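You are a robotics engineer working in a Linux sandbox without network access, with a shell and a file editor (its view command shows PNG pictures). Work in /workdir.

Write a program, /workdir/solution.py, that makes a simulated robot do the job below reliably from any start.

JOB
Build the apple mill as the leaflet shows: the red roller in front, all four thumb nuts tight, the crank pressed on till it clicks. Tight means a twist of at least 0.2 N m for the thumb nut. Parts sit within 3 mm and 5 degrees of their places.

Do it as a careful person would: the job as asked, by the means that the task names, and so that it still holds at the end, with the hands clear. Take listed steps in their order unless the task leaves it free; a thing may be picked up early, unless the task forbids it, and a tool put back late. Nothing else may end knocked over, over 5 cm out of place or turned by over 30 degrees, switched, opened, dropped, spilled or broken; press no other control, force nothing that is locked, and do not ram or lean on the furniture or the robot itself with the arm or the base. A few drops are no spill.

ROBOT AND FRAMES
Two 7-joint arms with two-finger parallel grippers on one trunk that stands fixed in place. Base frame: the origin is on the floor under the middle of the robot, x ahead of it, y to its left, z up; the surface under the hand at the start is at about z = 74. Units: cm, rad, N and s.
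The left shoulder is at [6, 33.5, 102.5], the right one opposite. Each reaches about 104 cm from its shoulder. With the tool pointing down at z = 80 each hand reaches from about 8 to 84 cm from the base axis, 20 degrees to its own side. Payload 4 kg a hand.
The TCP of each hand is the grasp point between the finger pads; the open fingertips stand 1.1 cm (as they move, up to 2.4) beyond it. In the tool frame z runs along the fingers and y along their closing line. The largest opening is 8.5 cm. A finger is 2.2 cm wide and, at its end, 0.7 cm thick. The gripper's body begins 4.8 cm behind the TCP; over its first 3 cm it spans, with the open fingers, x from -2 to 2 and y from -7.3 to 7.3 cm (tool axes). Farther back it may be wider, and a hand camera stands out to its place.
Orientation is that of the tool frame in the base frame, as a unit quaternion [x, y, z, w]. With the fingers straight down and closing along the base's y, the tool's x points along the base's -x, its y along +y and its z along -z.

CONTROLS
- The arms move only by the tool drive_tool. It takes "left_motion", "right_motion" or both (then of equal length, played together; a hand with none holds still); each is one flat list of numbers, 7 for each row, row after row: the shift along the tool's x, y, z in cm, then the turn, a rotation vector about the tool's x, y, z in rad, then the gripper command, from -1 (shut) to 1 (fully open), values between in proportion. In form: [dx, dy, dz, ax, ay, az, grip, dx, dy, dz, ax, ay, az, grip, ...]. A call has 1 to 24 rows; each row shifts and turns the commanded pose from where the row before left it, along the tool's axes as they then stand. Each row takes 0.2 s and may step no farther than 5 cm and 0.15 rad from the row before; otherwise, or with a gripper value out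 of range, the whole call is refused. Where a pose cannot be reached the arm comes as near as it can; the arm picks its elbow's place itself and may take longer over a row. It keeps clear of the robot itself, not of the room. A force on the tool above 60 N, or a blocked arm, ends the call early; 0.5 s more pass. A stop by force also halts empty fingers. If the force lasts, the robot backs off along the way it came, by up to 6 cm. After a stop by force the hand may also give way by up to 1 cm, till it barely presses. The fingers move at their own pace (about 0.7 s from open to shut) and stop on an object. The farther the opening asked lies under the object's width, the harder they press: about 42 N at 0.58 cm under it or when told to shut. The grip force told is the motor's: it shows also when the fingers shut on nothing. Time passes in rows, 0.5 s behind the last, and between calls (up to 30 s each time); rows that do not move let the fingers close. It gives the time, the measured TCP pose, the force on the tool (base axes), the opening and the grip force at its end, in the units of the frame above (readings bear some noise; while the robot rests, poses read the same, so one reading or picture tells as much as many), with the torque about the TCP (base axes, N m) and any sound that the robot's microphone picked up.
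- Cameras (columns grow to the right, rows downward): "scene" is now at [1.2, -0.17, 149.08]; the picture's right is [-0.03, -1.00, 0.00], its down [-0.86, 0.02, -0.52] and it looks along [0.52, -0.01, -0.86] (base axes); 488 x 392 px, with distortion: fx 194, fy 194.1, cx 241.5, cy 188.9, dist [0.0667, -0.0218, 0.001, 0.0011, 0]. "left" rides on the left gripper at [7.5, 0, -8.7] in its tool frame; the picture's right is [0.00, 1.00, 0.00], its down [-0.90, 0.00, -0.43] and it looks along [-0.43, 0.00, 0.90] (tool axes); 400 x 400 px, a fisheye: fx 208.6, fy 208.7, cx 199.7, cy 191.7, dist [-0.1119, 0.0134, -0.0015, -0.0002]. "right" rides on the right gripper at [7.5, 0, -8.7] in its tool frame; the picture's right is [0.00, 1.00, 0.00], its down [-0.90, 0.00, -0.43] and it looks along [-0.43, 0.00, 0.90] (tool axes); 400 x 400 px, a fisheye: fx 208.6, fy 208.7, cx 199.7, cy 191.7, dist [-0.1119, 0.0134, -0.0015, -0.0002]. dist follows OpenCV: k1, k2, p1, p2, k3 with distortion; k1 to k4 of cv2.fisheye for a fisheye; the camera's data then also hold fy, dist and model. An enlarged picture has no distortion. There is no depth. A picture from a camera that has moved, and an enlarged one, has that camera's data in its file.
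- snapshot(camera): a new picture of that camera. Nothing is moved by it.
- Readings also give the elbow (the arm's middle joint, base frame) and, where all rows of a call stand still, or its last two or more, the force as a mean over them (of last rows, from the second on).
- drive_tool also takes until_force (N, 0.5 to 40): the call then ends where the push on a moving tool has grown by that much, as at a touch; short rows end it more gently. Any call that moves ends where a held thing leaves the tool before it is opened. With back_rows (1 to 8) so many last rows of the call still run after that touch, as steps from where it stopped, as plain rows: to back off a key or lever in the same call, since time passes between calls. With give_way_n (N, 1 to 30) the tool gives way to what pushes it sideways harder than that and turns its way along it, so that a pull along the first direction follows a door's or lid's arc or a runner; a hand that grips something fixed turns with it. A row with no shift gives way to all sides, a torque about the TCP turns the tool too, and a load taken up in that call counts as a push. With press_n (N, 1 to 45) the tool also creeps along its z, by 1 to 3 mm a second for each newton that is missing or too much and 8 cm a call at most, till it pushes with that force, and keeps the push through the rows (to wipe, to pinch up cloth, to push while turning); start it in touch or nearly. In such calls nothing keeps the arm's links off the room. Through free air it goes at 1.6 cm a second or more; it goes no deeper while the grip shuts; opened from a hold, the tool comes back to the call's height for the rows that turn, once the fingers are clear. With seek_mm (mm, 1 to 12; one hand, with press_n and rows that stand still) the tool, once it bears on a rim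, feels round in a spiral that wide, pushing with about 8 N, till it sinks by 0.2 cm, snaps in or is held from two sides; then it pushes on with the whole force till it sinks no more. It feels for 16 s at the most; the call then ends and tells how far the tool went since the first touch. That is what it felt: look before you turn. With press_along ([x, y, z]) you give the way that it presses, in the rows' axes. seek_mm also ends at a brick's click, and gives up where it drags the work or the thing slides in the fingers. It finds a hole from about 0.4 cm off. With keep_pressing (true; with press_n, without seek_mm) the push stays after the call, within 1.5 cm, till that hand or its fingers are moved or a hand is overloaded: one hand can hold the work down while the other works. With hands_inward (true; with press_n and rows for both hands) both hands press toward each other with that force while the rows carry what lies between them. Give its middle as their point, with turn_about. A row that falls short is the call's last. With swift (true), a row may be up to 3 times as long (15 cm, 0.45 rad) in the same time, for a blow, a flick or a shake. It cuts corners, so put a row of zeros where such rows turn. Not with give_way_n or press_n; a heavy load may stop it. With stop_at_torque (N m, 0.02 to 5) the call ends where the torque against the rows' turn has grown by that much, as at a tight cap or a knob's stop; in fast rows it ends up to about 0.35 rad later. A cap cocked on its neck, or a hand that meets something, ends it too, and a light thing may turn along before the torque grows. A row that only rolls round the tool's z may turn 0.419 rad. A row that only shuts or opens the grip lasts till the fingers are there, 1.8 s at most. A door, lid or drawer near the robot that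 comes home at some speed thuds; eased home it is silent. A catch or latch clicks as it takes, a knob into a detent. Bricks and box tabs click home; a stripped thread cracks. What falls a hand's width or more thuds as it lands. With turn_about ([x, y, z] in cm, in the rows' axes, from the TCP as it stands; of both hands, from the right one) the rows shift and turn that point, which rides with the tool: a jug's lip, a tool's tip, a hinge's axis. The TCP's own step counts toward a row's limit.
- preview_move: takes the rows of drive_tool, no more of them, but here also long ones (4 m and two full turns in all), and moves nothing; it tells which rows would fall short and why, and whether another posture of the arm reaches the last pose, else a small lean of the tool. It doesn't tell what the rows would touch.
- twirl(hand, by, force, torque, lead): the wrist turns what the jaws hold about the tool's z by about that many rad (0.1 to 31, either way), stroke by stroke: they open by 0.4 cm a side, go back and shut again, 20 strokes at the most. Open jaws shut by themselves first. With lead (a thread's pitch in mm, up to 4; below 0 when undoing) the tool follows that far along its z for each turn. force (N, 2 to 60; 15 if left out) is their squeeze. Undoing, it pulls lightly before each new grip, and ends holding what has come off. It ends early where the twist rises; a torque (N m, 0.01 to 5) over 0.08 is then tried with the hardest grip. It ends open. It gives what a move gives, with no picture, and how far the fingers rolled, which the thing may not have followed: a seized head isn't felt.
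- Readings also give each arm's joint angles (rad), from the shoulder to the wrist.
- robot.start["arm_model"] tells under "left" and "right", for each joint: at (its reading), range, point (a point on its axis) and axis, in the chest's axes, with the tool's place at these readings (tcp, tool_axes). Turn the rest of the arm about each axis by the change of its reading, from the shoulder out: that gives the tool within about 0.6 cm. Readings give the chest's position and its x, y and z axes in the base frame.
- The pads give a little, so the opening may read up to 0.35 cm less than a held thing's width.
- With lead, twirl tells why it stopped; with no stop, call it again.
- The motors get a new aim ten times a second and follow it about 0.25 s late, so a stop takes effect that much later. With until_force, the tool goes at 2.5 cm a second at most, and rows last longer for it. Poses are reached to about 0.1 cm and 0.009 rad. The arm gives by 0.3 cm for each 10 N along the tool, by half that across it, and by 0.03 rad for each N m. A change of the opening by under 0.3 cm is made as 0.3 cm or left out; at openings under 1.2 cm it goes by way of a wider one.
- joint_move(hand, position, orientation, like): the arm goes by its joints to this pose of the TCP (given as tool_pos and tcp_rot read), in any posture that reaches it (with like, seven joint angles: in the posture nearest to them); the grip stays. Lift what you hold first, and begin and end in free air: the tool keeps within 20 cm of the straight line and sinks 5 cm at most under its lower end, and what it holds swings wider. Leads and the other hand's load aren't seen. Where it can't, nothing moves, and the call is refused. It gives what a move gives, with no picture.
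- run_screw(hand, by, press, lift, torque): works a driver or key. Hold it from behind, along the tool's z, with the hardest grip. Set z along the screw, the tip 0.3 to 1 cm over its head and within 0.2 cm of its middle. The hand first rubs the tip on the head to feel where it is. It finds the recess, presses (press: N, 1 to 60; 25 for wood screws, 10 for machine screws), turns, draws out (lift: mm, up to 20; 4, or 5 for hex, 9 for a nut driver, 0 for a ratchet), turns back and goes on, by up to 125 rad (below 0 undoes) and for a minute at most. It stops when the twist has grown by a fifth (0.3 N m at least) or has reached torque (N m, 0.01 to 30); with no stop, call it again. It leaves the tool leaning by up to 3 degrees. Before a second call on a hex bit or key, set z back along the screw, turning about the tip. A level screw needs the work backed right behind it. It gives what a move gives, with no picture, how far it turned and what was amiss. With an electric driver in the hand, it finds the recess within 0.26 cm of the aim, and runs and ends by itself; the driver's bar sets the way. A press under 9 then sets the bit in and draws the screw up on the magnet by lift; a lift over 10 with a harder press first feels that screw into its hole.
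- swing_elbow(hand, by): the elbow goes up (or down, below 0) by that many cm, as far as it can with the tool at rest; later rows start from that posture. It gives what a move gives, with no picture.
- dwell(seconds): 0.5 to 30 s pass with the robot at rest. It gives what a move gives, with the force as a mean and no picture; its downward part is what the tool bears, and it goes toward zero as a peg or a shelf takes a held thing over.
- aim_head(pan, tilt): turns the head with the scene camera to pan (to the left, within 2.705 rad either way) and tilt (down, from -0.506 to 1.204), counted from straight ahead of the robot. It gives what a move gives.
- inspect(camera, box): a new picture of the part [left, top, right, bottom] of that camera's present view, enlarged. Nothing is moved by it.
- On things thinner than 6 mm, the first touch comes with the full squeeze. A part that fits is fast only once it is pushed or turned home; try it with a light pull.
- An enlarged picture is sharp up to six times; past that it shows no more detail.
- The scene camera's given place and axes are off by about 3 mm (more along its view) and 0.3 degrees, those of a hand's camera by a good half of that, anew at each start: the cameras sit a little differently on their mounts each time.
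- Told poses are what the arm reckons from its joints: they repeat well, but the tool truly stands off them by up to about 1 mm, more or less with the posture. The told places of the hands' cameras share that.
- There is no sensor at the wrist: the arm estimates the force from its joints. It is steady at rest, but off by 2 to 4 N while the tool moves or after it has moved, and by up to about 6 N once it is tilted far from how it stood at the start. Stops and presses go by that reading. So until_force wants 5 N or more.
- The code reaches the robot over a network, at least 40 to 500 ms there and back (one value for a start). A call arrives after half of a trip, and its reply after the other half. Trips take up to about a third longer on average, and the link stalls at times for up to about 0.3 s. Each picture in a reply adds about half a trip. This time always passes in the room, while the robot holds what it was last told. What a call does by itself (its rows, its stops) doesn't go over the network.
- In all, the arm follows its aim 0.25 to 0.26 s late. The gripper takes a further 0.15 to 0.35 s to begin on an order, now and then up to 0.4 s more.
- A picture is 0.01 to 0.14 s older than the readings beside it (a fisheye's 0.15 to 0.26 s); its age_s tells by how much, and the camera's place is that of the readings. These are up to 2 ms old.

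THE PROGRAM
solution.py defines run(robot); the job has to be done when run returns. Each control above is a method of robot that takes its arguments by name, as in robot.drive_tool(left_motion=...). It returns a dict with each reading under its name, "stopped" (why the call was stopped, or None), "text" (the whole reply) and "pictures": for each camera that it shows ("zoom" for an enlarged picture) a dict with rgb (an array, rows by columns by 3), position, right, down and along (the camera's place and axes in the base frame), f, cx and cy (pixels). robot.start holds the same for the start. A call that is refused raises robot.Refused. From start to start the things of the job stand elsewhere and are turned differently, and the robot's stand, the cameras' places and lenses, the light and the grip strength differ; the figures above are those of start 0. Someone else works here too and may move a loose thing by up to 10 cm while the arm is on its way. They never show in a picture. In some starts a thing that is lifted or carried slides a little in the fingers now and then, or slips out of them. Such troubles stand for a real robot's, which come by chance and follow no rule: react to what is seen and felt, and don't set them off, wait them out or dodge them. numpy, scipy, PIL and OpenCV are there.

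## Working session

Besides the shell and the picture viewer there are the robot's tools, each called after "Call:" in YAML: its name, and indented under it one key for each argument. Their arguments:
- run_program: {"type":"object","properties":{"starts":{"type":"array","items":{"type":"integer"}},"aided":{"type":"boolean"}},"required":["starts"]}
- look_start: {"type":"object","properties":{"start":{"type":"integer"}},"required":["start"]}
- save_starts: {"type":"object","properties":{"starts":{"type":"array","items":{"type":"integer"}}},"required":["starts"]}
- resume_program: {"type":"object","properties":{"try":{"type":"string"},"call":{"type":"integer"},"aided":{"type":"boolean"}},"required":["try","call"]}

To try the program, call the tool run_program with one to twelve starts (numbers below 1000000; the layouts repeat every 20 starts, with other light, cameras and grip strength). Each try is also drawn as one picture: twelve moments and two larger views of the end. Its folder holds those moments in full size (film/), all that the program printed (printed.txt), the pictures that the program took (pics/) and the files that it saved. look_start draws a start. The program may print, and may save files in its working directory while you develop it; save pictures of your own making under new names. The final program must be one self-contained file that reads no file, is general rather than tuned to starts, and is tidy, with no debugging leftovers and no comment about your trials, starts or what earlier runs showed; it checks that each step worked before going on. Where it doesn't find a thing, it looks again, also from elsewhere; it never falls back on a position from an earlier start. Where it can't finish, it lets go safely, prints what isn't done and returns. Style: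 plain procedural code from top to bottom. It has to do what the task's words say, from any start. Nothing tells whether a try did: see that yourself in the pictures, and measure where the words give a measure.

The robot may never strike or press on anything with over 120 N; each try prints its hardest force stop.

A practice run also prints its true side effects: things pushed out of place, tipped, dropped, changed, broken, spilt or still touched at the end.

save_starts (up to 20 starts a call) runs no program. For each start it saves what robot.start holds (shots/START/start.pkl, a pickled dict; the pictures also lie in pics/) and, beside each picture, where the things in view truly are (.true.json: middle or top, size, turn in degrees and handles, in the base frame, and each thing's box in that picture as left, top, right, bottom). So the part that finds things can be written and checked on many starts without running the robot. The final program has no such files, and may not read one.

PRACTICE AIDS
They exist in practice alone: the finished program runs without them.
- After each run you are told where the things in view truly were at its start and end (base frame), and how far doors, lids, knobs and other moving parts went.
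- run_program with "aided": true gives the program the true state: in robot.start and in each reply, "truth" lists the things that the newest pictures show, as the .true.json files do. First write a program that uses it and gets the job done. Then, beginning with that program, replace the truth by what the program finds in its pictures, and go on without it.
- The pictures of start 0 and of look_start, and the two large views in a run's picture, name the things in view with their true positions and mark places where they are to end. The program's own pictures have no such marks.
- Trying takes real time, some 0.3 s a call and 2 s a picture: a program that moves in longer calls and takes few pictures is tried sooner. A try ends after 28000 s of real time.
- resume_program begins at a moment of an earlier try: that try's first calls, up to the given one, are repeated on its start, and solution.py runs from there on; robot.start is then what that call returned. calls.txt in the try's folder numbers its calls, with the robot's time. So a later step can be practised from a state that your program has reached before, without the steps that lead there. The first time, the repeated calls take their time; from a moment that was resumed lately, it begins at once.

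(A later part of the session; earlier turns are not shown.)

```bash
cd /workdir; cat src/50_move* src/60_look*
```

```text
# ---------------------------------------------------------------- moving the arms

SIDE = {"left": 1, "right": -1}
OPEN = 8.5
TABLE = 74.0
UPPER_ARM, FOREARM, WRIST = 42.1, 31.4, 31.0
DOWN = np.diag([-1.0, 1.0, -1.0, 1.0])
state = {}


class Mishap(Exception):
    """A step did not work and may be tried again; the message tells what was seen or felt."""


class Impasse(Exception):
    """The job cannot go on."""


def begin(robot):
    state.clear()
    state.update(robot=robot, reply=robot.start, fixed=[], loose=[], built=[], mill=None, table=TABLE, busy=None,
                 lost=None, attempt=None, failed=[], clicked=False)
    for hand in SIDE:
        lens = view_of(robot.start["pictures"][hand])
        shoulder = np.add(robot.start["chest position"], robot.start["arm_model"][hand]["point"][1])
        state[hand] = dict(aim=tool(hand), gap=OPEN, held=None, mill=None, lens=lens, correction=pose(),
                           mount=inv(tool(hand)) @ lens["T"], shoulder=shoulder)


def command(name, **arguments):
    reply = getattr(state["robot"], name)(**arguments)
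    if "t" in reply:
        state["reply"] = reply
        state["clicked"] |= "snap" in reply["text"] or "click" in reply["text"]
    return reply


def tool(hand):
    T = pose(state["reply"][hand + "_tool_pos"])
    T[:3, :3] = Rotation.from_quat(state["reply"][hand + "_tcp_rot"]).as_matrix()
    return T


def opening(hand):
    return state["reply"][hand + "_finger_gap"]


def force(hand):
    return np.array(state["reply"][hand + "_ft_force"])


def apart(a, b):
    """The distance and the angle between two poses."""
    move = as_move(inv(a) @ b)
    return norm(move[:3]), norm(move[3:])


def leg(start, goal, step=4.5, turn_step=0.14, turns=0):
    """Poses along a straight line: the tool's z swings the short way while it twists, with extra full turns."""
    axis = np.cross(start[:3, 2], goal[:3, 2])
    swing = unit(axis) * np.arctan2(norm(axis), start[:3, 2] @ goal[:3, 2])
    left_over = start[:3, :3].T @ Rotation.from_rotvec(-swing).as_matrix() @ goal[:3, :3]
    twist = np.arctan2(left_over[1, 0], left_over[0, 0]) + 2 * np.pi * turns
    n = int(max(norm(goal[:3, 3] - start[:3, 3]) / step, np.hypot(norm(swing), twist) / turn_step)) + 1
    poses = []
    for s in np.arange(1, n + 1) / n:
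        T = pose(start[:3, 3] + s * (goal[:3, 3] - start[:3, 3]))
        T[:3, :3] = Rotation.from_rotvec(s * swing).as_matrix() @ start[:3, :3] @ Rotation.from_rotvec(s * twist * UP).as_matrix()
        poses.append(T)
    return poses


def play(hand, poses, **options):
    """Drives through the poses; gives the last reply."""
    arm = state[hand]
    for first in range(0, len(poses), 24):
        rows = []
        for T in poses[first:first + 24]:
            rows += [float(v) for v in as_move(inv(arm["aim"]) @ T)] + [float(np.clip(2 * arm["gap"] / OPEN - 1, -1, 1))]
            arm["aim"] = T
        reply = command("drive_tool", **{hand + "_motion": rows}, **options)
        distance, angle = apart(arm["aim"], tool(hand))
        if "on the row's line" in reply["text"]:
            arm["aim"] = shifted(arm["aim"], (tool(hand) - arm["aim"])[:3, 3])
        elif reply["stopped"] or "press_n" in options or distance > 0.15 or angle > 0.01:
            arm["aim"] = tool(hand)
        check_hold(hand)
        if reply["stopped"] or distance > 2.0 or angle > 0.1:
            break
    return reply


def check_hold(hand):
    """Notes where to look first for a held part if the fingers have lost it."""
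    held = state[hand]["held"]
    if held and ("left the tool" in str(state["reply"]["stopped"]) or opening(hand) < held["width"] / 2 - 0.15):
        state[hand]["held"] = None
        state["lost"] = dict(kind=held["kind"], T=tool(hand) @ held["T"], askew=True)
        raise Mishap("the " + held["kind"] + " slipped out of the fingers")


def go(hand, goal, step=4.5, **options):
    return play(hand, leg(state[hand]["aim"], goal, step) + [goal], **options)


def settle(hand, goal, within=0.07):
    """Goes to a pose nearby and corrects by the readings."""
    for _ in range(3):
        go(hand, goal, 2.0)
        distance, angle = apart(goal, tool(hand))
        if distance < within and angle < 0.008:
            return
        state[hand]["aim"] = tool(hand)
    if distance > 0.4 or angle > 0.04:
        raise Mishap("the arm fell short")


def set_fingers(hand, gap):
    state[hand]["gap"] = gap
    play(hand, [state[hand]["aim"]])


def joints(hand):
    return np.array(state["reply"][hand + "_joint angles"])


def posture(hand, T):
    """For a pose of the tool, with the elbow straight up: the wrist's distance from the shoulder and the joint angles."""
    x, y, z = T[:3, 3] - WRIST * T[:3, 2] - state[hand]["shoulder"]
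    distance, heading, side = norm((x, y, z)), np.arctan2(y, x), SIDE[hand]
    flex = np.arccos(np.clip((distance ** 2 - UPPER_ARM ** 2 - FOREARM ** 2) / (2 * UPPER_ARM * FOREARM), -1, 1))
    lean = np.arctan2(np.hypot(x, y), z) - np.arctan2(FOREARM * np.sin(flex), UPPER_ARM + FOREARM * np.cos(flex))
    R = Rotation.from_euler("ZY", [heading, lean + flex]).as_matrix().T @ T[:3, :3]
    wrist = [side * np.arctan2(R[1, 2], R[0, 2]), np.arccos(np.clip(R[2, 2], -1, 1)), side * np.arctan2(-R[2, 1], R[2, 0])]
    return distance, np.array([-side * heading, lean, 0, flex] + wrist)


def strain(hand, T):
    """0 for an easy pose, 1 or more for one that is out of reach."""
    distance, angles = posture(hand, T)
    from_other_arm = norm(T[:3, 3] - WRIST * T[:3, 2] - state[hand]["shoulder"] * [1, -1, 1])
    return max((28.0 - distance) / 3.0, (distance - 66.0) / 6.0, (angles[5] - 1.7) / 0.3, (0.5 - angles[5]) / 0.3,
               (abs(angles[4]) - 1.7) / 0.8, (abs(angles[6]) - 2.6) / 0.8, (28.0 - from_other_arm) / 10.0, 0.0)


def obstacles(without=None):
    things = state["fixed"] + state["built"] + state["loose"]
    return [(SHAPES[thing["kind"]], thing["T"]) for thing in things if thing is not without]


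def clearance(shape, T, things, limit):
    least = min(limit, carry(T, shape["corners"])[:, 2].min() - state["table"] + 0.25)
    for other, at in things:
        least = gap_between(shape, T, other, at, least)
    return least


def hand_clearance(T, gap, things, limit=1.5):
    return clearance(gripper_shape(round(gap, 1)), T, things, limit)


def room_at(hand, T, things, limit):
    """The clearance of the hand and of what it holds."""
    held = state[hand]["held"]
    least = hand_clearance(T, max(opening(hand), state[hand]["gap"]), things, limit)
    return clearance(SHAPES[held["kind"]], T @ held["T"], things, least) if held else least


def passable(hand, poses, things, room):
    most = max(strain(hand, state[hand]["aim"]), 1.0) + 0.08
    return all(strain(hand, T) < most and room_at(hand, T, things, 2.0) > room for T in poses)


def column(hand, T, things, room):
    """The poses straight above this one, as far up as the way is free."""
    poses = [T]
    while poses[-1][2, 3] < 112 and passable(hand, leg(poses[-1], shifted(poses[-1], 3 * UP), 1.6), things, room):
        poses.append(shifted(poses[-1], 3 * UP))
    return poses


def twist_for(hand, a, b):
    """The extra full turns, 0 or one either way, that keep the last joint within its range from one pose to another."""
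    angles = [[joints(hand)[6]] + [posture(hand, T)[1][6] for T in leg(a, b, 9, 0.5, turns)] for turns in (0, 1, -1)]
    return (0, 1, -1)[int(np.argmin([np.abs(np.unwrap(way)[1:]).max() for way in angles] + np.array([0, 0.3, 0.3])))]


def route(hand, goal):
    """The shortest clear way to a pose in stretches: some up and across, the last one down; none if there is no way."""
    start, things = state[hand]["aim"], obstacles()
    least = min(2.0, room_at(hand, start, things, 2.0), room_at(hand, goal, things, 2.0)) - 0.3
    columns = [column(hand, T, things, least) for T in (start, goal)]
    for room in (1.7, least):
        tops = product(*[[T for T in poses if room_at(hand, T, things, 2.0) > room] for poses in columns])
        for a, b in sorted(tops, key=lambda top: top[0][2, 3] + top[1][2, 3] + apart(*top)[0]):
            turns = twist_for(hand, a, b)
            if all(passable(hand, leg(a, b, step, step / 14, turns), things, room) for step in (9, 2)):
                across = np.array(leg(start, a) + [a] + leg(a, b, turns=turns))
                return [list(part) for part in np.array_split(across, len(across) // 14 + 1)] + [leg(b, goal)]
    return []


def move_joints(hand, T, like):
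    """Goes to a pose by the joints; tells whether the robot agreed to."""
    try:
        command("joint_move", hand=hand, position=T[:3, 3].tolist(), like=[float(angle) for angle in like],
                orientation=Rotation.from_matrix(T[:3, :3]).as_quat().tolist())
    except state["robot"].Refused:
        return False
    state[hand]["aim"] = T if apart(T, tool(hand))[0] < 0.15 else tool(hand)
    check_hold(hand)
    return True


def unwind(hand):
    """Moves of the tool wind up the shoulder bit by bit; this unwinds it in small steps with the tool at rest."""
    for _ in range(8):
        T, now = state[hand]["aim"], joints(hand)
        change = posture(hand, T)[1] - now
        if abs(now[2]) < 0.3 or np.abs(change[4:]).max() > 1.5 or abs(now[6] + change[6]) > 2.95 or room_at(hand, T, obstacles(), 2.0) < 1.2:
            return
        if not move_joints(hand, T, now + change * min(1.0, 0.45 / abs(now[2]))) or abs(joints(hand)[2] - now[2]) < 0.05:
            return


def parking(hand):
    return pose((25, 62 * SIDE[hand], 112), 140 * SIDE[hand]) @ DOWN


def untangle(hand):
    """Lifts the hand and takes the arm by its joints to the posture in which it parks."""
    go(hand, column(hand, state[hand]["aim"], obstacles(), -1.0)[-1])
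    if tool(hand)[2, 3] > 104:
        move_joints(hand, parking(hand), posture(hand, parking(hand))[1])


def travel(hand, goal):
    """Takes the hand to a pose through free air."""
    for attempt in range(3):
        way = route(hand, goal)
        for poses in way:
            if play(hand, poses + poses[-1:])["stopped"]:
                raise Mishap("the arm was stopped on its way")
            arrived = apart(poses[-1], tool(hand))[0] < 1.5 and apart(poses[-1], tool(hand))[1] < 0.05
            if poses is not way[-1]:
                unwind(hand)
            if not arrived:
                break
        if way and arrived:
            distance, angle = apart(goal, tool(hand))
            return settle(hand, goal, 0.15) if distance > 0.15 or angle > 0.01 else None
        if not way or attempt > 0:
            untangle(hand)
    raise Mishap("the arm found no way")


def park(hand):
    if apart(parking(hand), tool(hand))[0] > 2:
        travel(hand, parking(hand))


def take_over(hand):
    """Makes room for this hand by parking the other."""
    for other in SIDE:
        if other != hand:
            park(other)
    state["busy"] = hand
# ---------------------------------------------------------------- looking

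WANTED = {"hopper": 1, "pan": 1, "red roller": 1, "white roller": 1, "crank": 1, "bar": 2, "block": 4, "nut": 4}


def mill(hand=None):
    """The frame's pose, as this hand reckons it."""
    known = state[hand]["mill"] if hand else None
    return state["mill"] if known is None else known


def box_round(view, points):
    """A box of the picture's shape that takes in the points as far as the picture goes."""
    pixels = project(view, points)
    size = np.array(view["rgb"].shape[1::-1], float)
    low, high = np.clip(pixels.min(axis=0), 0, size), np.clip(pixels.max(axis=0), 0, size)
    half = size / 2 * np.clip(((high - low) / size).max(), 1 / 6, 0.66)
    middle = np.clip((low + high) / 2, half, size - half)
    return [int(v) for v in np.r_[middle - half, middle + half]]


def cube(middle, half):
    return middle + np.asarray(half) * (np.indices((2, 2, 2)).reshape(3, -1).T * 2 - 1)


def round_about(kind, T, margin):
    """Points that enclose a part with a margin to its sides."""
    return (carry(T, SHAPES[kind]["corners"])[:, None] + cube(0, (margin, margin, 0))).reshape(-1, 3)


def hand_view(hand, points):
    """An enlarged picture of these points from the hand's camera, with the tool's pose at that time."""
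    arm = state[hand]
    play(hand, [arm["aim"]])
    box = box_round(dict(arm["lens"], T=tool(hand) @ arm["mount"]), points)
    view = view_of(command("inspect", camera=hand, box=box)["pictures"]["zoom"])
    view["tool"] = view["T"] @ inv(arm["mount"])
    view["T"] = view["T"] @ arm["correction"]
    view["blockers"] = [(gripper_shape(round(max(opening(hand), 0.0), 1))["sight"], view["tool"])]
    return view


def looking_at(hand, point, distance, yaw, lean=0.0):
    """The tool pose that puts a point in the middle of the hand camera's picture."""
    T = pose(yaw=yaw, pitch=-lean) @ DOWN
    return shifted(T, point - carry(T @ state[hand]["mount"], distance * UP))


def scene_view(points):
    box = box_round(state["scene"], points)
    view = view_of(command("inspect", camera="scene", box=box)["pictures"]["zoom"])
    view["T"] = shifted(view["T"], state["scene shift"])
    return view


def best_of(found):
    return max(found, key=lambda item: item[0], default=(0.0, None))


def find_frame():
    """The frame's pose from the head camera."""
    shape = SHAPES["frame"]
    for pan, tilt in ((0.0, 1.0), (0.25, 0.85), (-0.25, 0.85)):
        command("aim_head", pan=pan, tilt=tilt)
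        wide = state["scene"] = view_of(command("snapshot", camera="scene")["pictures"]["scene"])
        state["scene shift"] = np.zeros(3)
        middle = np.array([50.0, 0.0, state["table"]])
        wide["table"] = table_colour(wide, middle)
        for rough in silhouette_peaks(shape, pose(), wide, colour_mask(wide, "green"), middle, (25, 35), 0.1)[:3]:
            view = scene_view(cube(rough[:3, 3] + 6 * UP, (16, 16, 7)))
            T, _ = align(shape, rough, view, np.arange(0, 360, 4) - yaw_of(rough), 36)
            T = onto_level(T, view, state["table"])
            T, edges, _ = fit(shape, T, [view], (2, 2, 0.3, 1e-3, 1e-3, 0.1))
            if edges > 0.55:
                return T
    raise Mishap("the frame is not in sight")


def find_leaflet():
    """The leaflet stands behind the work; it is only wanted as something to keep clear of."""
    shape, wide = SHAPES["leaflet"], state["scene"]
    known = covered(wide, obstacles())
    mask = colour_mask(wide, "grey")
    found = []
    for x in np.arange(8, 32, 3.0):
        for y in np.arange(-40, 41, 3.0):
            T = mill() @ pose((x, y, 0))
            foot = [project(wide, carry(T, rectangle(*span, 0))) for span in ((0, 9, -21, 21), (-3, 9, -26, 26))]
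            inside, whole = [paint(np.zeros_like(mask), [p]) * (1 - known) for p in foot]
            found.append(((mask * inside).sum() / (inside.sum() + 1) - (mask * (whole - inside)).sum() / (whole.sum() - inside.sum() + 1), T))
    rough = best_of(found)[1]
    view = scene_view(carry(rough, cube((9, 0, 12), (14, 27, 14))))
    found = []
    for back in np.arange(-4, 9, 1.5):
        T, _ = align(shape, rough @ pose((back, 0, 0)), view, np.arange(-16, 17, 2), 30, obstacles())
        T, edges, _ = fit(shape, onto_level(T, view, rough[2, 3]), [view], (2, 2, 0.1, 1e-3, 1e-3, 0.1), obstacles())
        found.append((edges, T))
    return best_of(found)[1]


def calibrate(hand):
    """Looks at the frame from several sides to learn how the camera sits and where this arm reckons the frame."""
    arm, shape, sights = state[hand], SHAPES["frame"], []
    others = [(s, T) for s, T in obstacles() if s is not shape]
    for yaw, distance, lean in ((20, 40, 0), (90, 25, -10), (180, 34, -15), (270, 25, -10), (200, 22, -20)):
        try:
            travel(hand, looking_at(hand, carry(mill(), (0, 0, 9)), distance, SIDE[hand] * yaw, lean))
        except Mishap:
            continue
        view = hand_view(hand, round_about("frame", mill(), 1.0))
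        rough = [align(shape, shifted(mill(), rise * UP), view, (-1, 0, 1), 21, others) for rise in np.arange(-1.5, 1.6, 0.5)]
        T, edges, _ = fit(shape, max(rough, key=lambda found: found[1])[0], [view], (1, 1, 1, 0.03, 0.03, 0.03), others)
        note("cal", hand, round(edges, 2), six(T))
        if edges > 0.5:
            arm.setdefault("table", table_colour(view, mill()[:3, 3]))
            sights.append((view["T"], inv(view["T"]) @ T @ pose(9 * UP)))

    def errors(x):
        frame = level @ small_move(x[6:]) @ pose(9 * UP)
        misfit = [as_move(inv(frame) @ camera @ small_move(x[:6]) @ seen) / np.repeat([0.03, 0.003], 3) for camera, seen in sights]
        return np.concatenate(misfit + [x / np.array([0.2] * 3 + [0.003] * 3 + [2, 2, 0.12, 5e-4, 5e-4, 0.05])])

    if len(sights) < 2:
        raise Mishap("the " + hand + " hand's camera did not show the frame")
    level = pose(np.r_[mill()[:2, 3], TABLE], yaw_of(mill()))
    x = least_squares(errors, np.zeros(12)).x
    arm["correction"], arm["mill"] = small_move(x[:6]), level @ small_move(x[6:])
    note("correction", hand, six(arm["correction"]), six(arm["mill"]))
    adopt_frame(arm["mill"])


def adopt_frame(T):
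    """Takes a better pose of the frame, and shifts all that was seen together with it."""
    if not state["built"]:
        by = T[:3, 3] - state["mill"][:3, 3]
        state["scene shift"] = state["scene shift"] + by
        for thing in state["fixed"] + state["loose"]:
            thing["T"] = T if thing["kind"] == "frame" else shifted(thing["T"], by)
    state["mill"], state["table"] = T, T[2, 3]


def middle_of(thing):
    corners = SHAPES[thing["kind"]]["corners"]
    return carry(thing["T"], (corners.min(axis=0) + corners.max(axis=0)) / 2)


def missing(kind):
    return WANTED[kind] - sum(thing["kind"] == kind for thing in state["built"] + state["loose"])


def is_new(thing, instead_of=None):
    """Whether a find lies on the table and is none of the parts that are known already."""
    x, y, _ = carry(inv(mill()), thing["T"][:3, 3])
    known = [other for other in state["built"] + state["loose"]
             if other is not instead_of and (other["kind"] == thing["kind"] or not thing.get("askew"))]
    return -26 < x < 38 and abs(y) < 60 and all(norm(middle_of(thing) - middle_of(other)) > 2 for other in known)


def note_parts(views):
    """Adds the parts that these pictures show and that are not yet known; upright ones are the likelier."""
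    for kind in WANTED:
        if missing(kind) > 0:
            found = [item for view in views for item in detect(kind, view, view["middle"], view["half"], obstacles())]
            for score, T in sorted(found, key=lambda item: -item[0] - 0.15 * (kind != "crank" and item[1][2, 2] > 0.9)):
                if score > 0.4 and missing(kind) > 0 and is_new(dict(kind=kind, T=T)):
                    state["loose"].append(dict(kind=kind, T=T))
                    note("found", kind, round(score, 2), six(T))


def find_rack(views):
    """The rack, by the red roller that lies in it, and the rollers in their slots."""
    red = best_of([item for view in views
                   for item in detect("red roller", view, view["middle"], view["half"], obstacles(), [pose(3.1 * UP)])])
    if red[0] < 0.4:
        return
    view = scene_view(cube(red[1][:3, 3], (13, 13, 3)))
    found = []
    for slot in (-3.9, 3.9):
        T = pose(red[1][:3, 3] - 3.1 * UP, yaw_of(red[1])) @ pose((-slot, 0, 0))
        rollers = [(SHAPES["red roller"], red[1]), (SHAPES["white roller"], T @ pose((-slot, 0, 3.1)))]
        T, edges, _ = fit(SHAPES["rack"], T, [view], (0.5, 0.5, 0.01, 1e-3, 1e-3, 0.05), obstacles() + rollers)
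        found.append((edges, (T, slot)))
    T, slot = best_of(found)[1]
    state["fixed"].append(dict(kind="rack", T=T))
    state["loose"] += [dict(kind="red roller", T=red[1], askew=True),
                       dict(kind="white roller", T=T @ pose((-slot, 0, 3.1)), askew=True)]


def survey():
    """With both arms aside, looks over the whole table with the head camera."""
    for hand in SIDE:
        park(hand)
    views = []
    for x in (-11, 19):
        for y in (-40, 0, 40):
            middle = carry(mill(), (x, y, 0))
            view = scene_view(cube(middle + 3 * UP, (19, 25, 3)))
            views.append(dict(view, middle=middle, half=(20, 26), table=table_colour(view, mill()[:3, 3])))
    if not any(thing["kind"] == "rack" for thing in state["fixed"]):
        find_rack(views)
    note_parts(views)


def view_of_spot(spot, half, yaws, leans):
    """A picture of a spot from the handiest of these ways, with the hand that gets there best; none if neither does."""
    options = []
    for hand, yaw, lean in product(SIDE, yaws, leans):
        T = looking_at(hand, spot, 38, yaw, lean)
        cost = 3 * strain(hand, T) + 0.2 * apart(T, tool(hand))[1] + 0.5 * (hand != state["busy"]) + abs(lean - leans[0]) / 20
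        if strain(hand, T) < 1 and hand_clearance(T, OPEN, obstacles(), 2.0) >= 2.0:
            options.append((-cost, (hand, T)))
    if not options:
        return []
    hand, T = best_of(options)[1]
    take_over(hand)
    state[hand]["gap"] = OPEN
    travel(hand, T)
    view = hand_view(hand, cube(spot, (half, half, 0)))
    show(view, obstacles(), "over")
    return [dict(view, middle=spot, half=(half, half), table=state[hand]["table"])]


def view_from_above(spot, half):
    return view_of_spot(spot, half, range(0, 360, 45), [-20])


def views_round(spot, half):
    """Pictures of a spot from above and from four sides."""
    return view_from_above(spot, half) + [view for yaw in (90, 180, 270, 0)
                                          for view in view_of_spot(spot, half, [yaw, yaw - 20, yaw + 20], [10, -5])]


def glance(spot):
    """Looks from above for parts that rest on the table round a spot."""
    note_parts(view_from_above(spot, 18))


def hunt(kind, spot):
    """Looks round a spot from several sides for a part that may lie askew or on other things."""
    for peak in cloud_peaks(kind, views_round(spot + 3 * UP, 18), spot):
        views = views_round(peak, 0.6 * SHAPES[kind]["size"].max() + 2.5)
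        score, T = fit_anyhow(kind, views, peak, obstacles()) if len(views) > 1 else (0.0, None)
        note("hunt", kind, carry(inv(mill()), peak), len(views), round(score, 2), None if T is None else (six(inv(mill()) @ T), true_of(kind, T)))
        thing = dict(kind=kind, T=T, askew=True)
        if score > 0.42 and is_new(thing):
            return state["loose"].append(thing)


def search(kind, near, askew=False):
    """Looks for a kind of part until none is missing: near a point, with the head, then all over with the hands."""
    near = np.r_[near[:2], state["table"]]
    spots = sorted((carry(mill(), (x, y, 0)) for x in (-12, 16) for y in (-48, -24, 0, 24, 48)), key=lambda spot: norm(spot - near))
    looks = [partial(glance, near), partial(hunt, kind, near)]
    if askew or len(state["failed"]) > 1:
        looks.reverse()
    looks += [survey] + [partial(hunt, kind, carry(mill(), (0, y, 0))) for y in (0, 22)]
    for look in looks + [partial(glance, spot) for spot in spots] + [partial(hunt, kind, spot) for spot in spots]:
        if missing(kind) > 0:
            look()
```

```bash
cd /workdir; cat src/70_grip*
```

```text
# ---------------------------------------------------------------- picking up

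X, Y = np.eye(3)[:2]
PINCHES = {"pan": [((-9.3, 0, 3.5), Y, 2.2), ((-9.3, 0, 3.9), UP, 1.4), ((6.37, 0, 4.0), X, 0.25)],
           "hopper": [((0, 0, 8.4), X, 1.6), ((0, 6.8, 0.18), X, 6.0), ((0, -6.8, 0.18), X, 6.0)]
           + [((x, 7.1 * side, 8.2), unit((0, side, -0.285)), 0.2) for x in (4.5, -4.5) for side in (1, -1)],
           "block": [((0, 0, 1.3), Y, 1.6), ((0, 0, 1.3), X, 2.4), ((0, 0, 1.3), UP, 2.6)],
           "white roller": [((0, y, -0.4), X, 4.5) for y in (0, 3.2, -3.2)],
           "red roller": [((0, y, -0.4), X, 4.5) for y in (0, 3.2, -3.2)],
           "bar": [((x, 0, 0.5), way, width) for x in (0, 2.5, -2.5, 5.5, -5.5) for way, width in ((Y, 2.2), (UP, 1.0))],
           "nut": [((0, 0, 1.05), pose(yaw=yaw)[:3, 0], 2.65) for yaw in range(0, 180, 30)] + [((0, 0, 0.84), UP, 1.7)],
           "crank": [((0, -1.3, 0), UP, 2.6), ((0, -2.0, 0), X, 2.6), ((0, -1.2, 0), Y, 2.4),
                     ((6.9, -3.5, 0), X, 1.9), ((6.9, -3.5, 0), UP, 1.9), ((3.6, -0.4, 0), Y, 0.8)]}


def grip(tip, yaw, pitch, width, cost=0.0, roll=0.0):
    """A way to hold a part: the tool's pose in the part's axes, with the fingertips at tip."""
    T = pose(tip, roll=roll) @ pose(yaw=yaw, pitch=pitch) @ DOWN @ pose(-fingertip(width) * UP)
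    return dict(T=T, width=width, cost=cost, out=4 * UP)


def grips_for(kind):
    """The ways to hold a part that serve to put it in."""
    leans = (0, 15, -15)
    if kind == "pan":
        return [grip((-9.3, 0, 2.6), yaw, sense * lean, 2.2, lean / 100)
                for yaw, sense in ((0, -1), (180, 1)) for lean in (5, 10, 15, 25)]
    if kind == "block":
        return [grip((0, 0, 1.55 + abs(lean) / 60), yaw, lean, width, abs(lean) / 30 + (width > 2))
                for yaw, width in ((0, 1.6), (180, 1.6), (90, 2.4), (270, 2.4)) for lean in leans]
    if kind == "bar":
        return [grip((0, 0, 1.12 + abs(lean) / 55), yaw, lean, 0.8, abs(lean) / 15) for yaw in (90, 270) for lean in leans]
    if kind == "nut":
        return [grip((0, 0, 0.55), yaw, 0, 2.65) for yaw in range(0, 360, 30)]
    if kind == "hopper":
        return [grip((0, 0, 7.6), yaw, lean, 1.6, abs(lean) / 30) for yaw in (90, 270) for lean in leans]
    if kind == "crank":
        return [dict(grip((0.5, -1.0, 0), yaw, sense * lean, 2.6, abs(lean - 40) / 30, 90), hands=["right"])
                for yaw, sense in ((0, -1), (180, 1)) for lean in (30, 40, 50)]
    return [grip((0, 0, -1.0), yaw, lean, 4.5, abs(lean) / 30) for yaw in (90, 270) for lean in leans]


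def backed_off(T, by):
    return T @ pose(-by * UP)


def room_to_pick(pick, width, around):
    """The opening that serves best to reach round a part, with the room that it leaves the hand."""
    return max((min(hand_clearance(backed_off(pick, by), gap, around, 1.0) for gap in (width, wide) for by in (0, 3, 7))
                + 0.1 * (wide - width), wide) for wide in width + np.array([2.4, 1.6, 1.0]))


def way_out(thing, pick, width, around):
    """A shift that frees a gripped part: straight up, or else back along the fingers; none if neither is clear."""
    shape = SHAPES[thing["kind"]]
    least = clearance(shape, thing["T"], around, 0.0) - 0.15
    for way in (UP, -pick[:3, 2]):
        if all(hand_clearance(shifted(pick, by * way), width, around, 0.2) > 0.1
               and clearance(shape, shifted(thing["T"], by * way), around, 0.0) > least for by in (0.7, 1.5, 2.7, 4)):
            return 4 * way
    return None


def rough_grips(thing):
    """Ways to take a part however it lies; they only serve to lay it better."""
    T, around, grips = thing["T"], obstacles(thing), []
    pinches = [(carry(T, point), T[:3, :3] @ closing, width, 0.0) for point, closing, width in PINCHES[thing["kind"]]]
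    if thing["kind"] == "block":
        lines = [pose(yaw=yaw)[:3, 0] for yaw in range(0, 180, 20)]
        pinches += [(middle_of(thing), line, np.ptp(carry(T, SHAPES["block"]["corners"]) @ line), 2.0) for line in lines]
    for (point, line, width, cost), sense, lean in product(pinches, (1, -1), range(-50, 51, 10)):
        yaw, slope = np.degrees([np.arctan2(-sense * line[0], sense * line[1]), np.arctan2(sense * line[2], norm(line[:2]))])
        turn = pose(yaw=yaw, roll=slope) @ pose(pitch=lean) @ DOWN
        for side, depth in product((0, 0.6, -0.6), (0.6, -0.1)) if abs(slope) < 35 else ():
            tip = point + turn[:3, :3] @ (side, 0, depth)
            tip[2] = max(tip[2], state["table"] + 0.25 + np.abs(turn[2, :2]) @ (1.1, width / 2 + 1))
            pick = shifted(backed_off(turn, fingertip(width)), tip)
            if hand_clearance(pick, width + 1.0, obstacles(), 0.3) > 0.15 and room_to_pick(pick, width, around)[0] > 0.4:
                out = way_out(thing, pick, width, around)
                if out is not None and (tip - point) @ turn[:3, 2] > -0.4:
                    extra = abs(lean) / 60 + abs(slope) / 30 + 2 * abs(side) + 2 * (0.6 - depth)
                    grips.append(dict(T=inv(T) @ pick, width=width, cost=cost + extra, out=out))
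                    break
    return grips


def possible_plans(thing, lying, grips, goals):
    """Each hand, grip, opening and goal that would take a part from the pose lying, within reach and with room.

    A goal is a cost and a pose in the frame's axes."""
    around = obstacles(thing)
    for way in grips:
        pick = lying @ way["T"]
        reach = {hand: max(strain(hand, backed_off(pick, by)) for by in (0, 8)) for hand in way.get("hands", SIDE)}
        puts = [(cost, goal, mill() @ goal @ way["T"]) for cost, goal in goals]
        puts = [(cost, goal, put) for cost, goal, put in puts if put[2, 2] < -0.45]
        if min(reach.values()) >= 1 or pick[2, 2] > -0.45 or not puts:
            continue
        room, wide = room_to_pick(pick, way["width"], around)
        for goal_cost, goal, put in puts if room > 0.4 else []:
            room_there = min(hand_clearance(put, gap, around, 0.6) for gap in (way["width"], way["width"] + 0.9))
            for hand in reach:
                effort = max(reach[hand], strain(hand, put), strain(hand, backed_off(put, 6)))
                if effort < 1 and room_there > 0.05:
                    cost = way["cost"] + goal_cost + 4 * effort ** 2 - 2 * room - 2 * room_there
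                    cost += 0.13 * apart(pick, put)[1] + 0.5 * (hand != state["busy"]) - 0.01 * SIDE[hand] * (pick + put)[1, 3]
                    cost += 3 * sum(by == hand and np.less(apart(T, pick), (1.5, 0.2)).all() for by, T in state["failed"])
                    yield dict(way, hand=hand, wide=wide, goal=goal, cost=cost)


def best_plan(thing, grips, goals):
    return min(possible_plans(thing, thing["T"], grips, goals), key=lambda plan: plan["cost"], default=None)


def twins(kind, T):
    """The poses that look the same as this one."""
    period = SHAPES[kind]["period"] or 90
    return [T @ pose(yaw=turn) for turn in range(0, 360, period)]


def nearest_twin(kind, T, like):
    if SHAPES[kind]["period"] == 0:
        return T @ pose(yaw=yaw_of(inv(T) @ like))
    return min(twins(kind, T), key=lambda twin: apart(twin, like)[1])


def free_spots(thing):
    """A few places on the table, in the frame's axes, with room for a part and a hand; best where both hands reach."""
    taken = np.vstack([carry(inv(mill()) @ T, shape["skin"]) for shape, T in obstacles(thing)])
    near, radius, spots = carry(inv(mill()), thing["T"][:3, 3]), min(SHAPES[thing["kind"]]["radius"], 8.0), []
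    for x in np.arange(-20 + radius, 24, 2.0):
        for y in np.arange(-54 + radius, 55 - radius, 2.0):
            room = (norm(taken[:, :2] - (x, y), axis=1) - np.minimum(taken[:, 2], 9.0)).min() - radius
            efforts = [strain(hand, mill() @ pose((x, y, 3)) @ DOWN @ pose(yaw=90 * SIDE[hand])) for hand in SIDE]
            worth = min(room, 4.0) - 0.04 * norm(near[:2] - (x, y)) - 5 * min(efforts) - 2 * min(max(efforts), 1)
            spots += [(worth, np.array([x, y, 0]))] if room > 1 - radius / 2 else []
    chosen = []
    for _, spot in sorted(spots, key=lambda item: -item[0]):
        if len(chosen) < 4 and all(norm(spot - other) > 9 for other in chosen):
            chosen.append(spot)
    return chosen


def resting_goals(thing, spot):
    """The ways to lay a part on a spot clear of all else, or to lean it so that it topples; the handier ones at less cost."""
    shape, around = SHAPES[thing["kind"]], obstacles(thing)
    goals = [(3.0 * rank, twin) for rank, rest in enumerate(shape["rests"] + shape.get("tipped", []))
             for yaw in range(0, 360, 45) for twin in twins(thing["kind"], pose(spot + 0.15 * UP, yaw) @ rest)[:2]]
    return [(cost, T) for cost, T in goals if all(gap_between(shape, mill() @ T, other, at, 1.0) >= 1.0 for other, at in around)]


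def plan_aside(thing):
    """A plan to lay a part on a free spot from which it can go to its place; or else more upright; or else just turned."""
    rough, grips, goals = rough_grips(thing), grips_for(thing["kind"]), goals_for(thing["kind"])
    wishes = (lambda T: any(possible_plans(thing, T, grips, goals)),
              lambda T: T[2, 2] > thing["T"][2, 2] + 0.25 and thing["kind"] != "crank",
              lambda T: apart(T, thing["T"])[1] > 1.2)
    for wish, spot in product(wishes, free_spots(thing)) if rough else ():
        plan = best_plan(thing, rough, [(cost, T) for cost, T in resting_goals(thing, spot) if wish(mill() @ T)])
        if plan:
            return dict(plan, aside=True)
    return None


def plan_to_place(thing):
    plan = best_plan(thing, grips_for(thing["kind"]), goals_for(thing["kind"]))
    return dict(plan, aside=False) if plan else None


def forget(thing):
    state["loose"] = [other for other in state["loose"] if other is not thing]


def look_again(hand, thing):
    """Measures a part anew from close by; tells whether it is there."""
    kind, others = thing["kind"], obstacles(thing)
    shape, was = SHAPES[kind], thing["T"]
    view = hand_view(hand, round_about(kind, was, 2.2))
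    view["table"] = state[hand]["table"]
    ground = np.r_[was[:2, 3], mill(hand)[2, 3]]
    if thing.get("askew"):
        found = []
        for turn in (0, 180) if kind == "red roller" else (0,):
            T, _ = align(shape, was @ pose(yaw=turn), view, (-1, 0, 1), 12, others)
            T, edges, count = fit(shape, onto_level(T, view, was[2, 3]), [view], (0.3, 0.3, 0.03, 0.003, 0.003, 0.02), others)
            found.append((edges, T) if count > 30 else (0.4, was))
    else:
        found = detect(kind, view, ground, (2.0, 2.0), others, guesses=[shifted(was, (ground[2] - state["table"]) * UP)])
    score, T = best_of([(score, T) for score, T in found if is_new(dict(thing, T=T), thing)])
    note("look", kind, np.array([f[0] for f in found[:4]]), None if T is None else six(nearest_twin(kind, T, was) @ inv(was) @ pose(was[:3, 3])) - np.r_[was[:3, 3], 0, 0, 0])
    show(view, [(shape, was if T is None else T)], "look " + kind)
    if score > 0.35:
        thing["T"] = nearest_twin(kind, T, was)
    return score > 0.35


def pick_up(thing, to_place=True):
    """Goes to a part, looks, grips and lifts it; tells whether there was a way to grip it."""
    kind = thing["kind"]
    for _ in range(3):
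        plan = (plan_to_place(thing) if to_place else None) or plan_aside(thing)
        if plan is None:
            return False
        hand, was = plan["hand"], thing["T"]
        arm, state["attempt"] = state[hand], (hand, was @ plan["T"])
        note("plan", kind, hand, "aside" if plan["aside"] else "", six(plan["T"]), plan["wide"], round(plan["cost"], 1))
        take_over(hand)
        above = backed_off(was @ plan["T"], 8)
        arm["gap"] = OPEN if hand_clearance(above, OPEN, obstacles()) > 1.4 else plan["wide"]
        travel(hand, above)
        if not look_again(hand, thing):
            state["lost"] = thing
            raise Mishap("the " + kind + " is not where it was")
        distance, angle = apart(was, thing["T"])
        if distance < 0.8 and angle < 0.15:
            break
    else:
        raise Mishap("the looks at the " + kind + " do not agree")
    pick = thing["T"] @ plan["T"]
    arm["gap"] = plan["wide"]
    settle(hand, backed_off(pick, 7.0), 0.12)
    if go(hand, pick, 0.5, until_force=8.0)["stopped"] or apart(pick, tool(hand))[0] > 0.4:
        state["lost"] = thing if len(state["failed"]) > 1 else None
        raise Mishap("the fingers did not get down to the " + kind)
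    set_fingers(hand, 0.0)
    note("gripped", opening(hand), plan["width"], six(inv(pick) @ tool(hand)))
    if abs(opening(hand) - plan["width"]) > max(0.4 * plan["width"] * plan["aside"], 0.3):
        set_fingers(hand, plan["wide"])
        state["lost"] = thing if len(state["failed"]) > 1 else None
        raise Mishap("the fingers did not close on the " + kind + " as meant")
    taken = inv(tool(hand)) @ thing["T"]
    taken[1, 3] = inv(plan["T"])[1, 3]
    lay = shifted(inv(mill(hand)) @ thing["T"], 0.15 * UP)
    arm["held"] = dict(plan, kind=kind, T=taken, taken=taken, lay=lay, askew=thing.get("askew"), failures=0)
    forget(thing)
    go(hand, shifted(pick, plan["out"]), 1.0)
    if not plan["aside"] and fit_held(arm["held"], hand_view(hand, round_about(kind, tool(hand) @ taken, 1.0)))[1] < 0.3:
        go(hand, pick, 0.3, until_force=6.0)
        release(hand, plan["width"])
        state["lost"] = thing
        raise Mishap("the " + kind + " does not lie in the fingers as meant")
    return True


def release(hand, width):
    state[hand]["held"] = None
    set_fingers(hand, width + 0.9)
    go(hand, backed_off(state[hand]["aim"], 7), 1.5)


def set_aside(hand, goal):
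    """Lays the held part on the table at a pose in the frame's axes."""
    held = state[hand]["held"]
    put = mill(hand) @ goal @ inv(held["T"])
    travel(hand, shifted(put, 2.0 * UP))
    go(hand, shifted(put, -0.8 * UP), 0.25, until_force=6.0)
    release(hand, held["width"])
    askew = held["askew"] and goal is held["lay"]
    state["loose"].append(dict(kind=held["kind"], T=shifted(mill() @ goal, -0.15 * UP), askew=askew))
```

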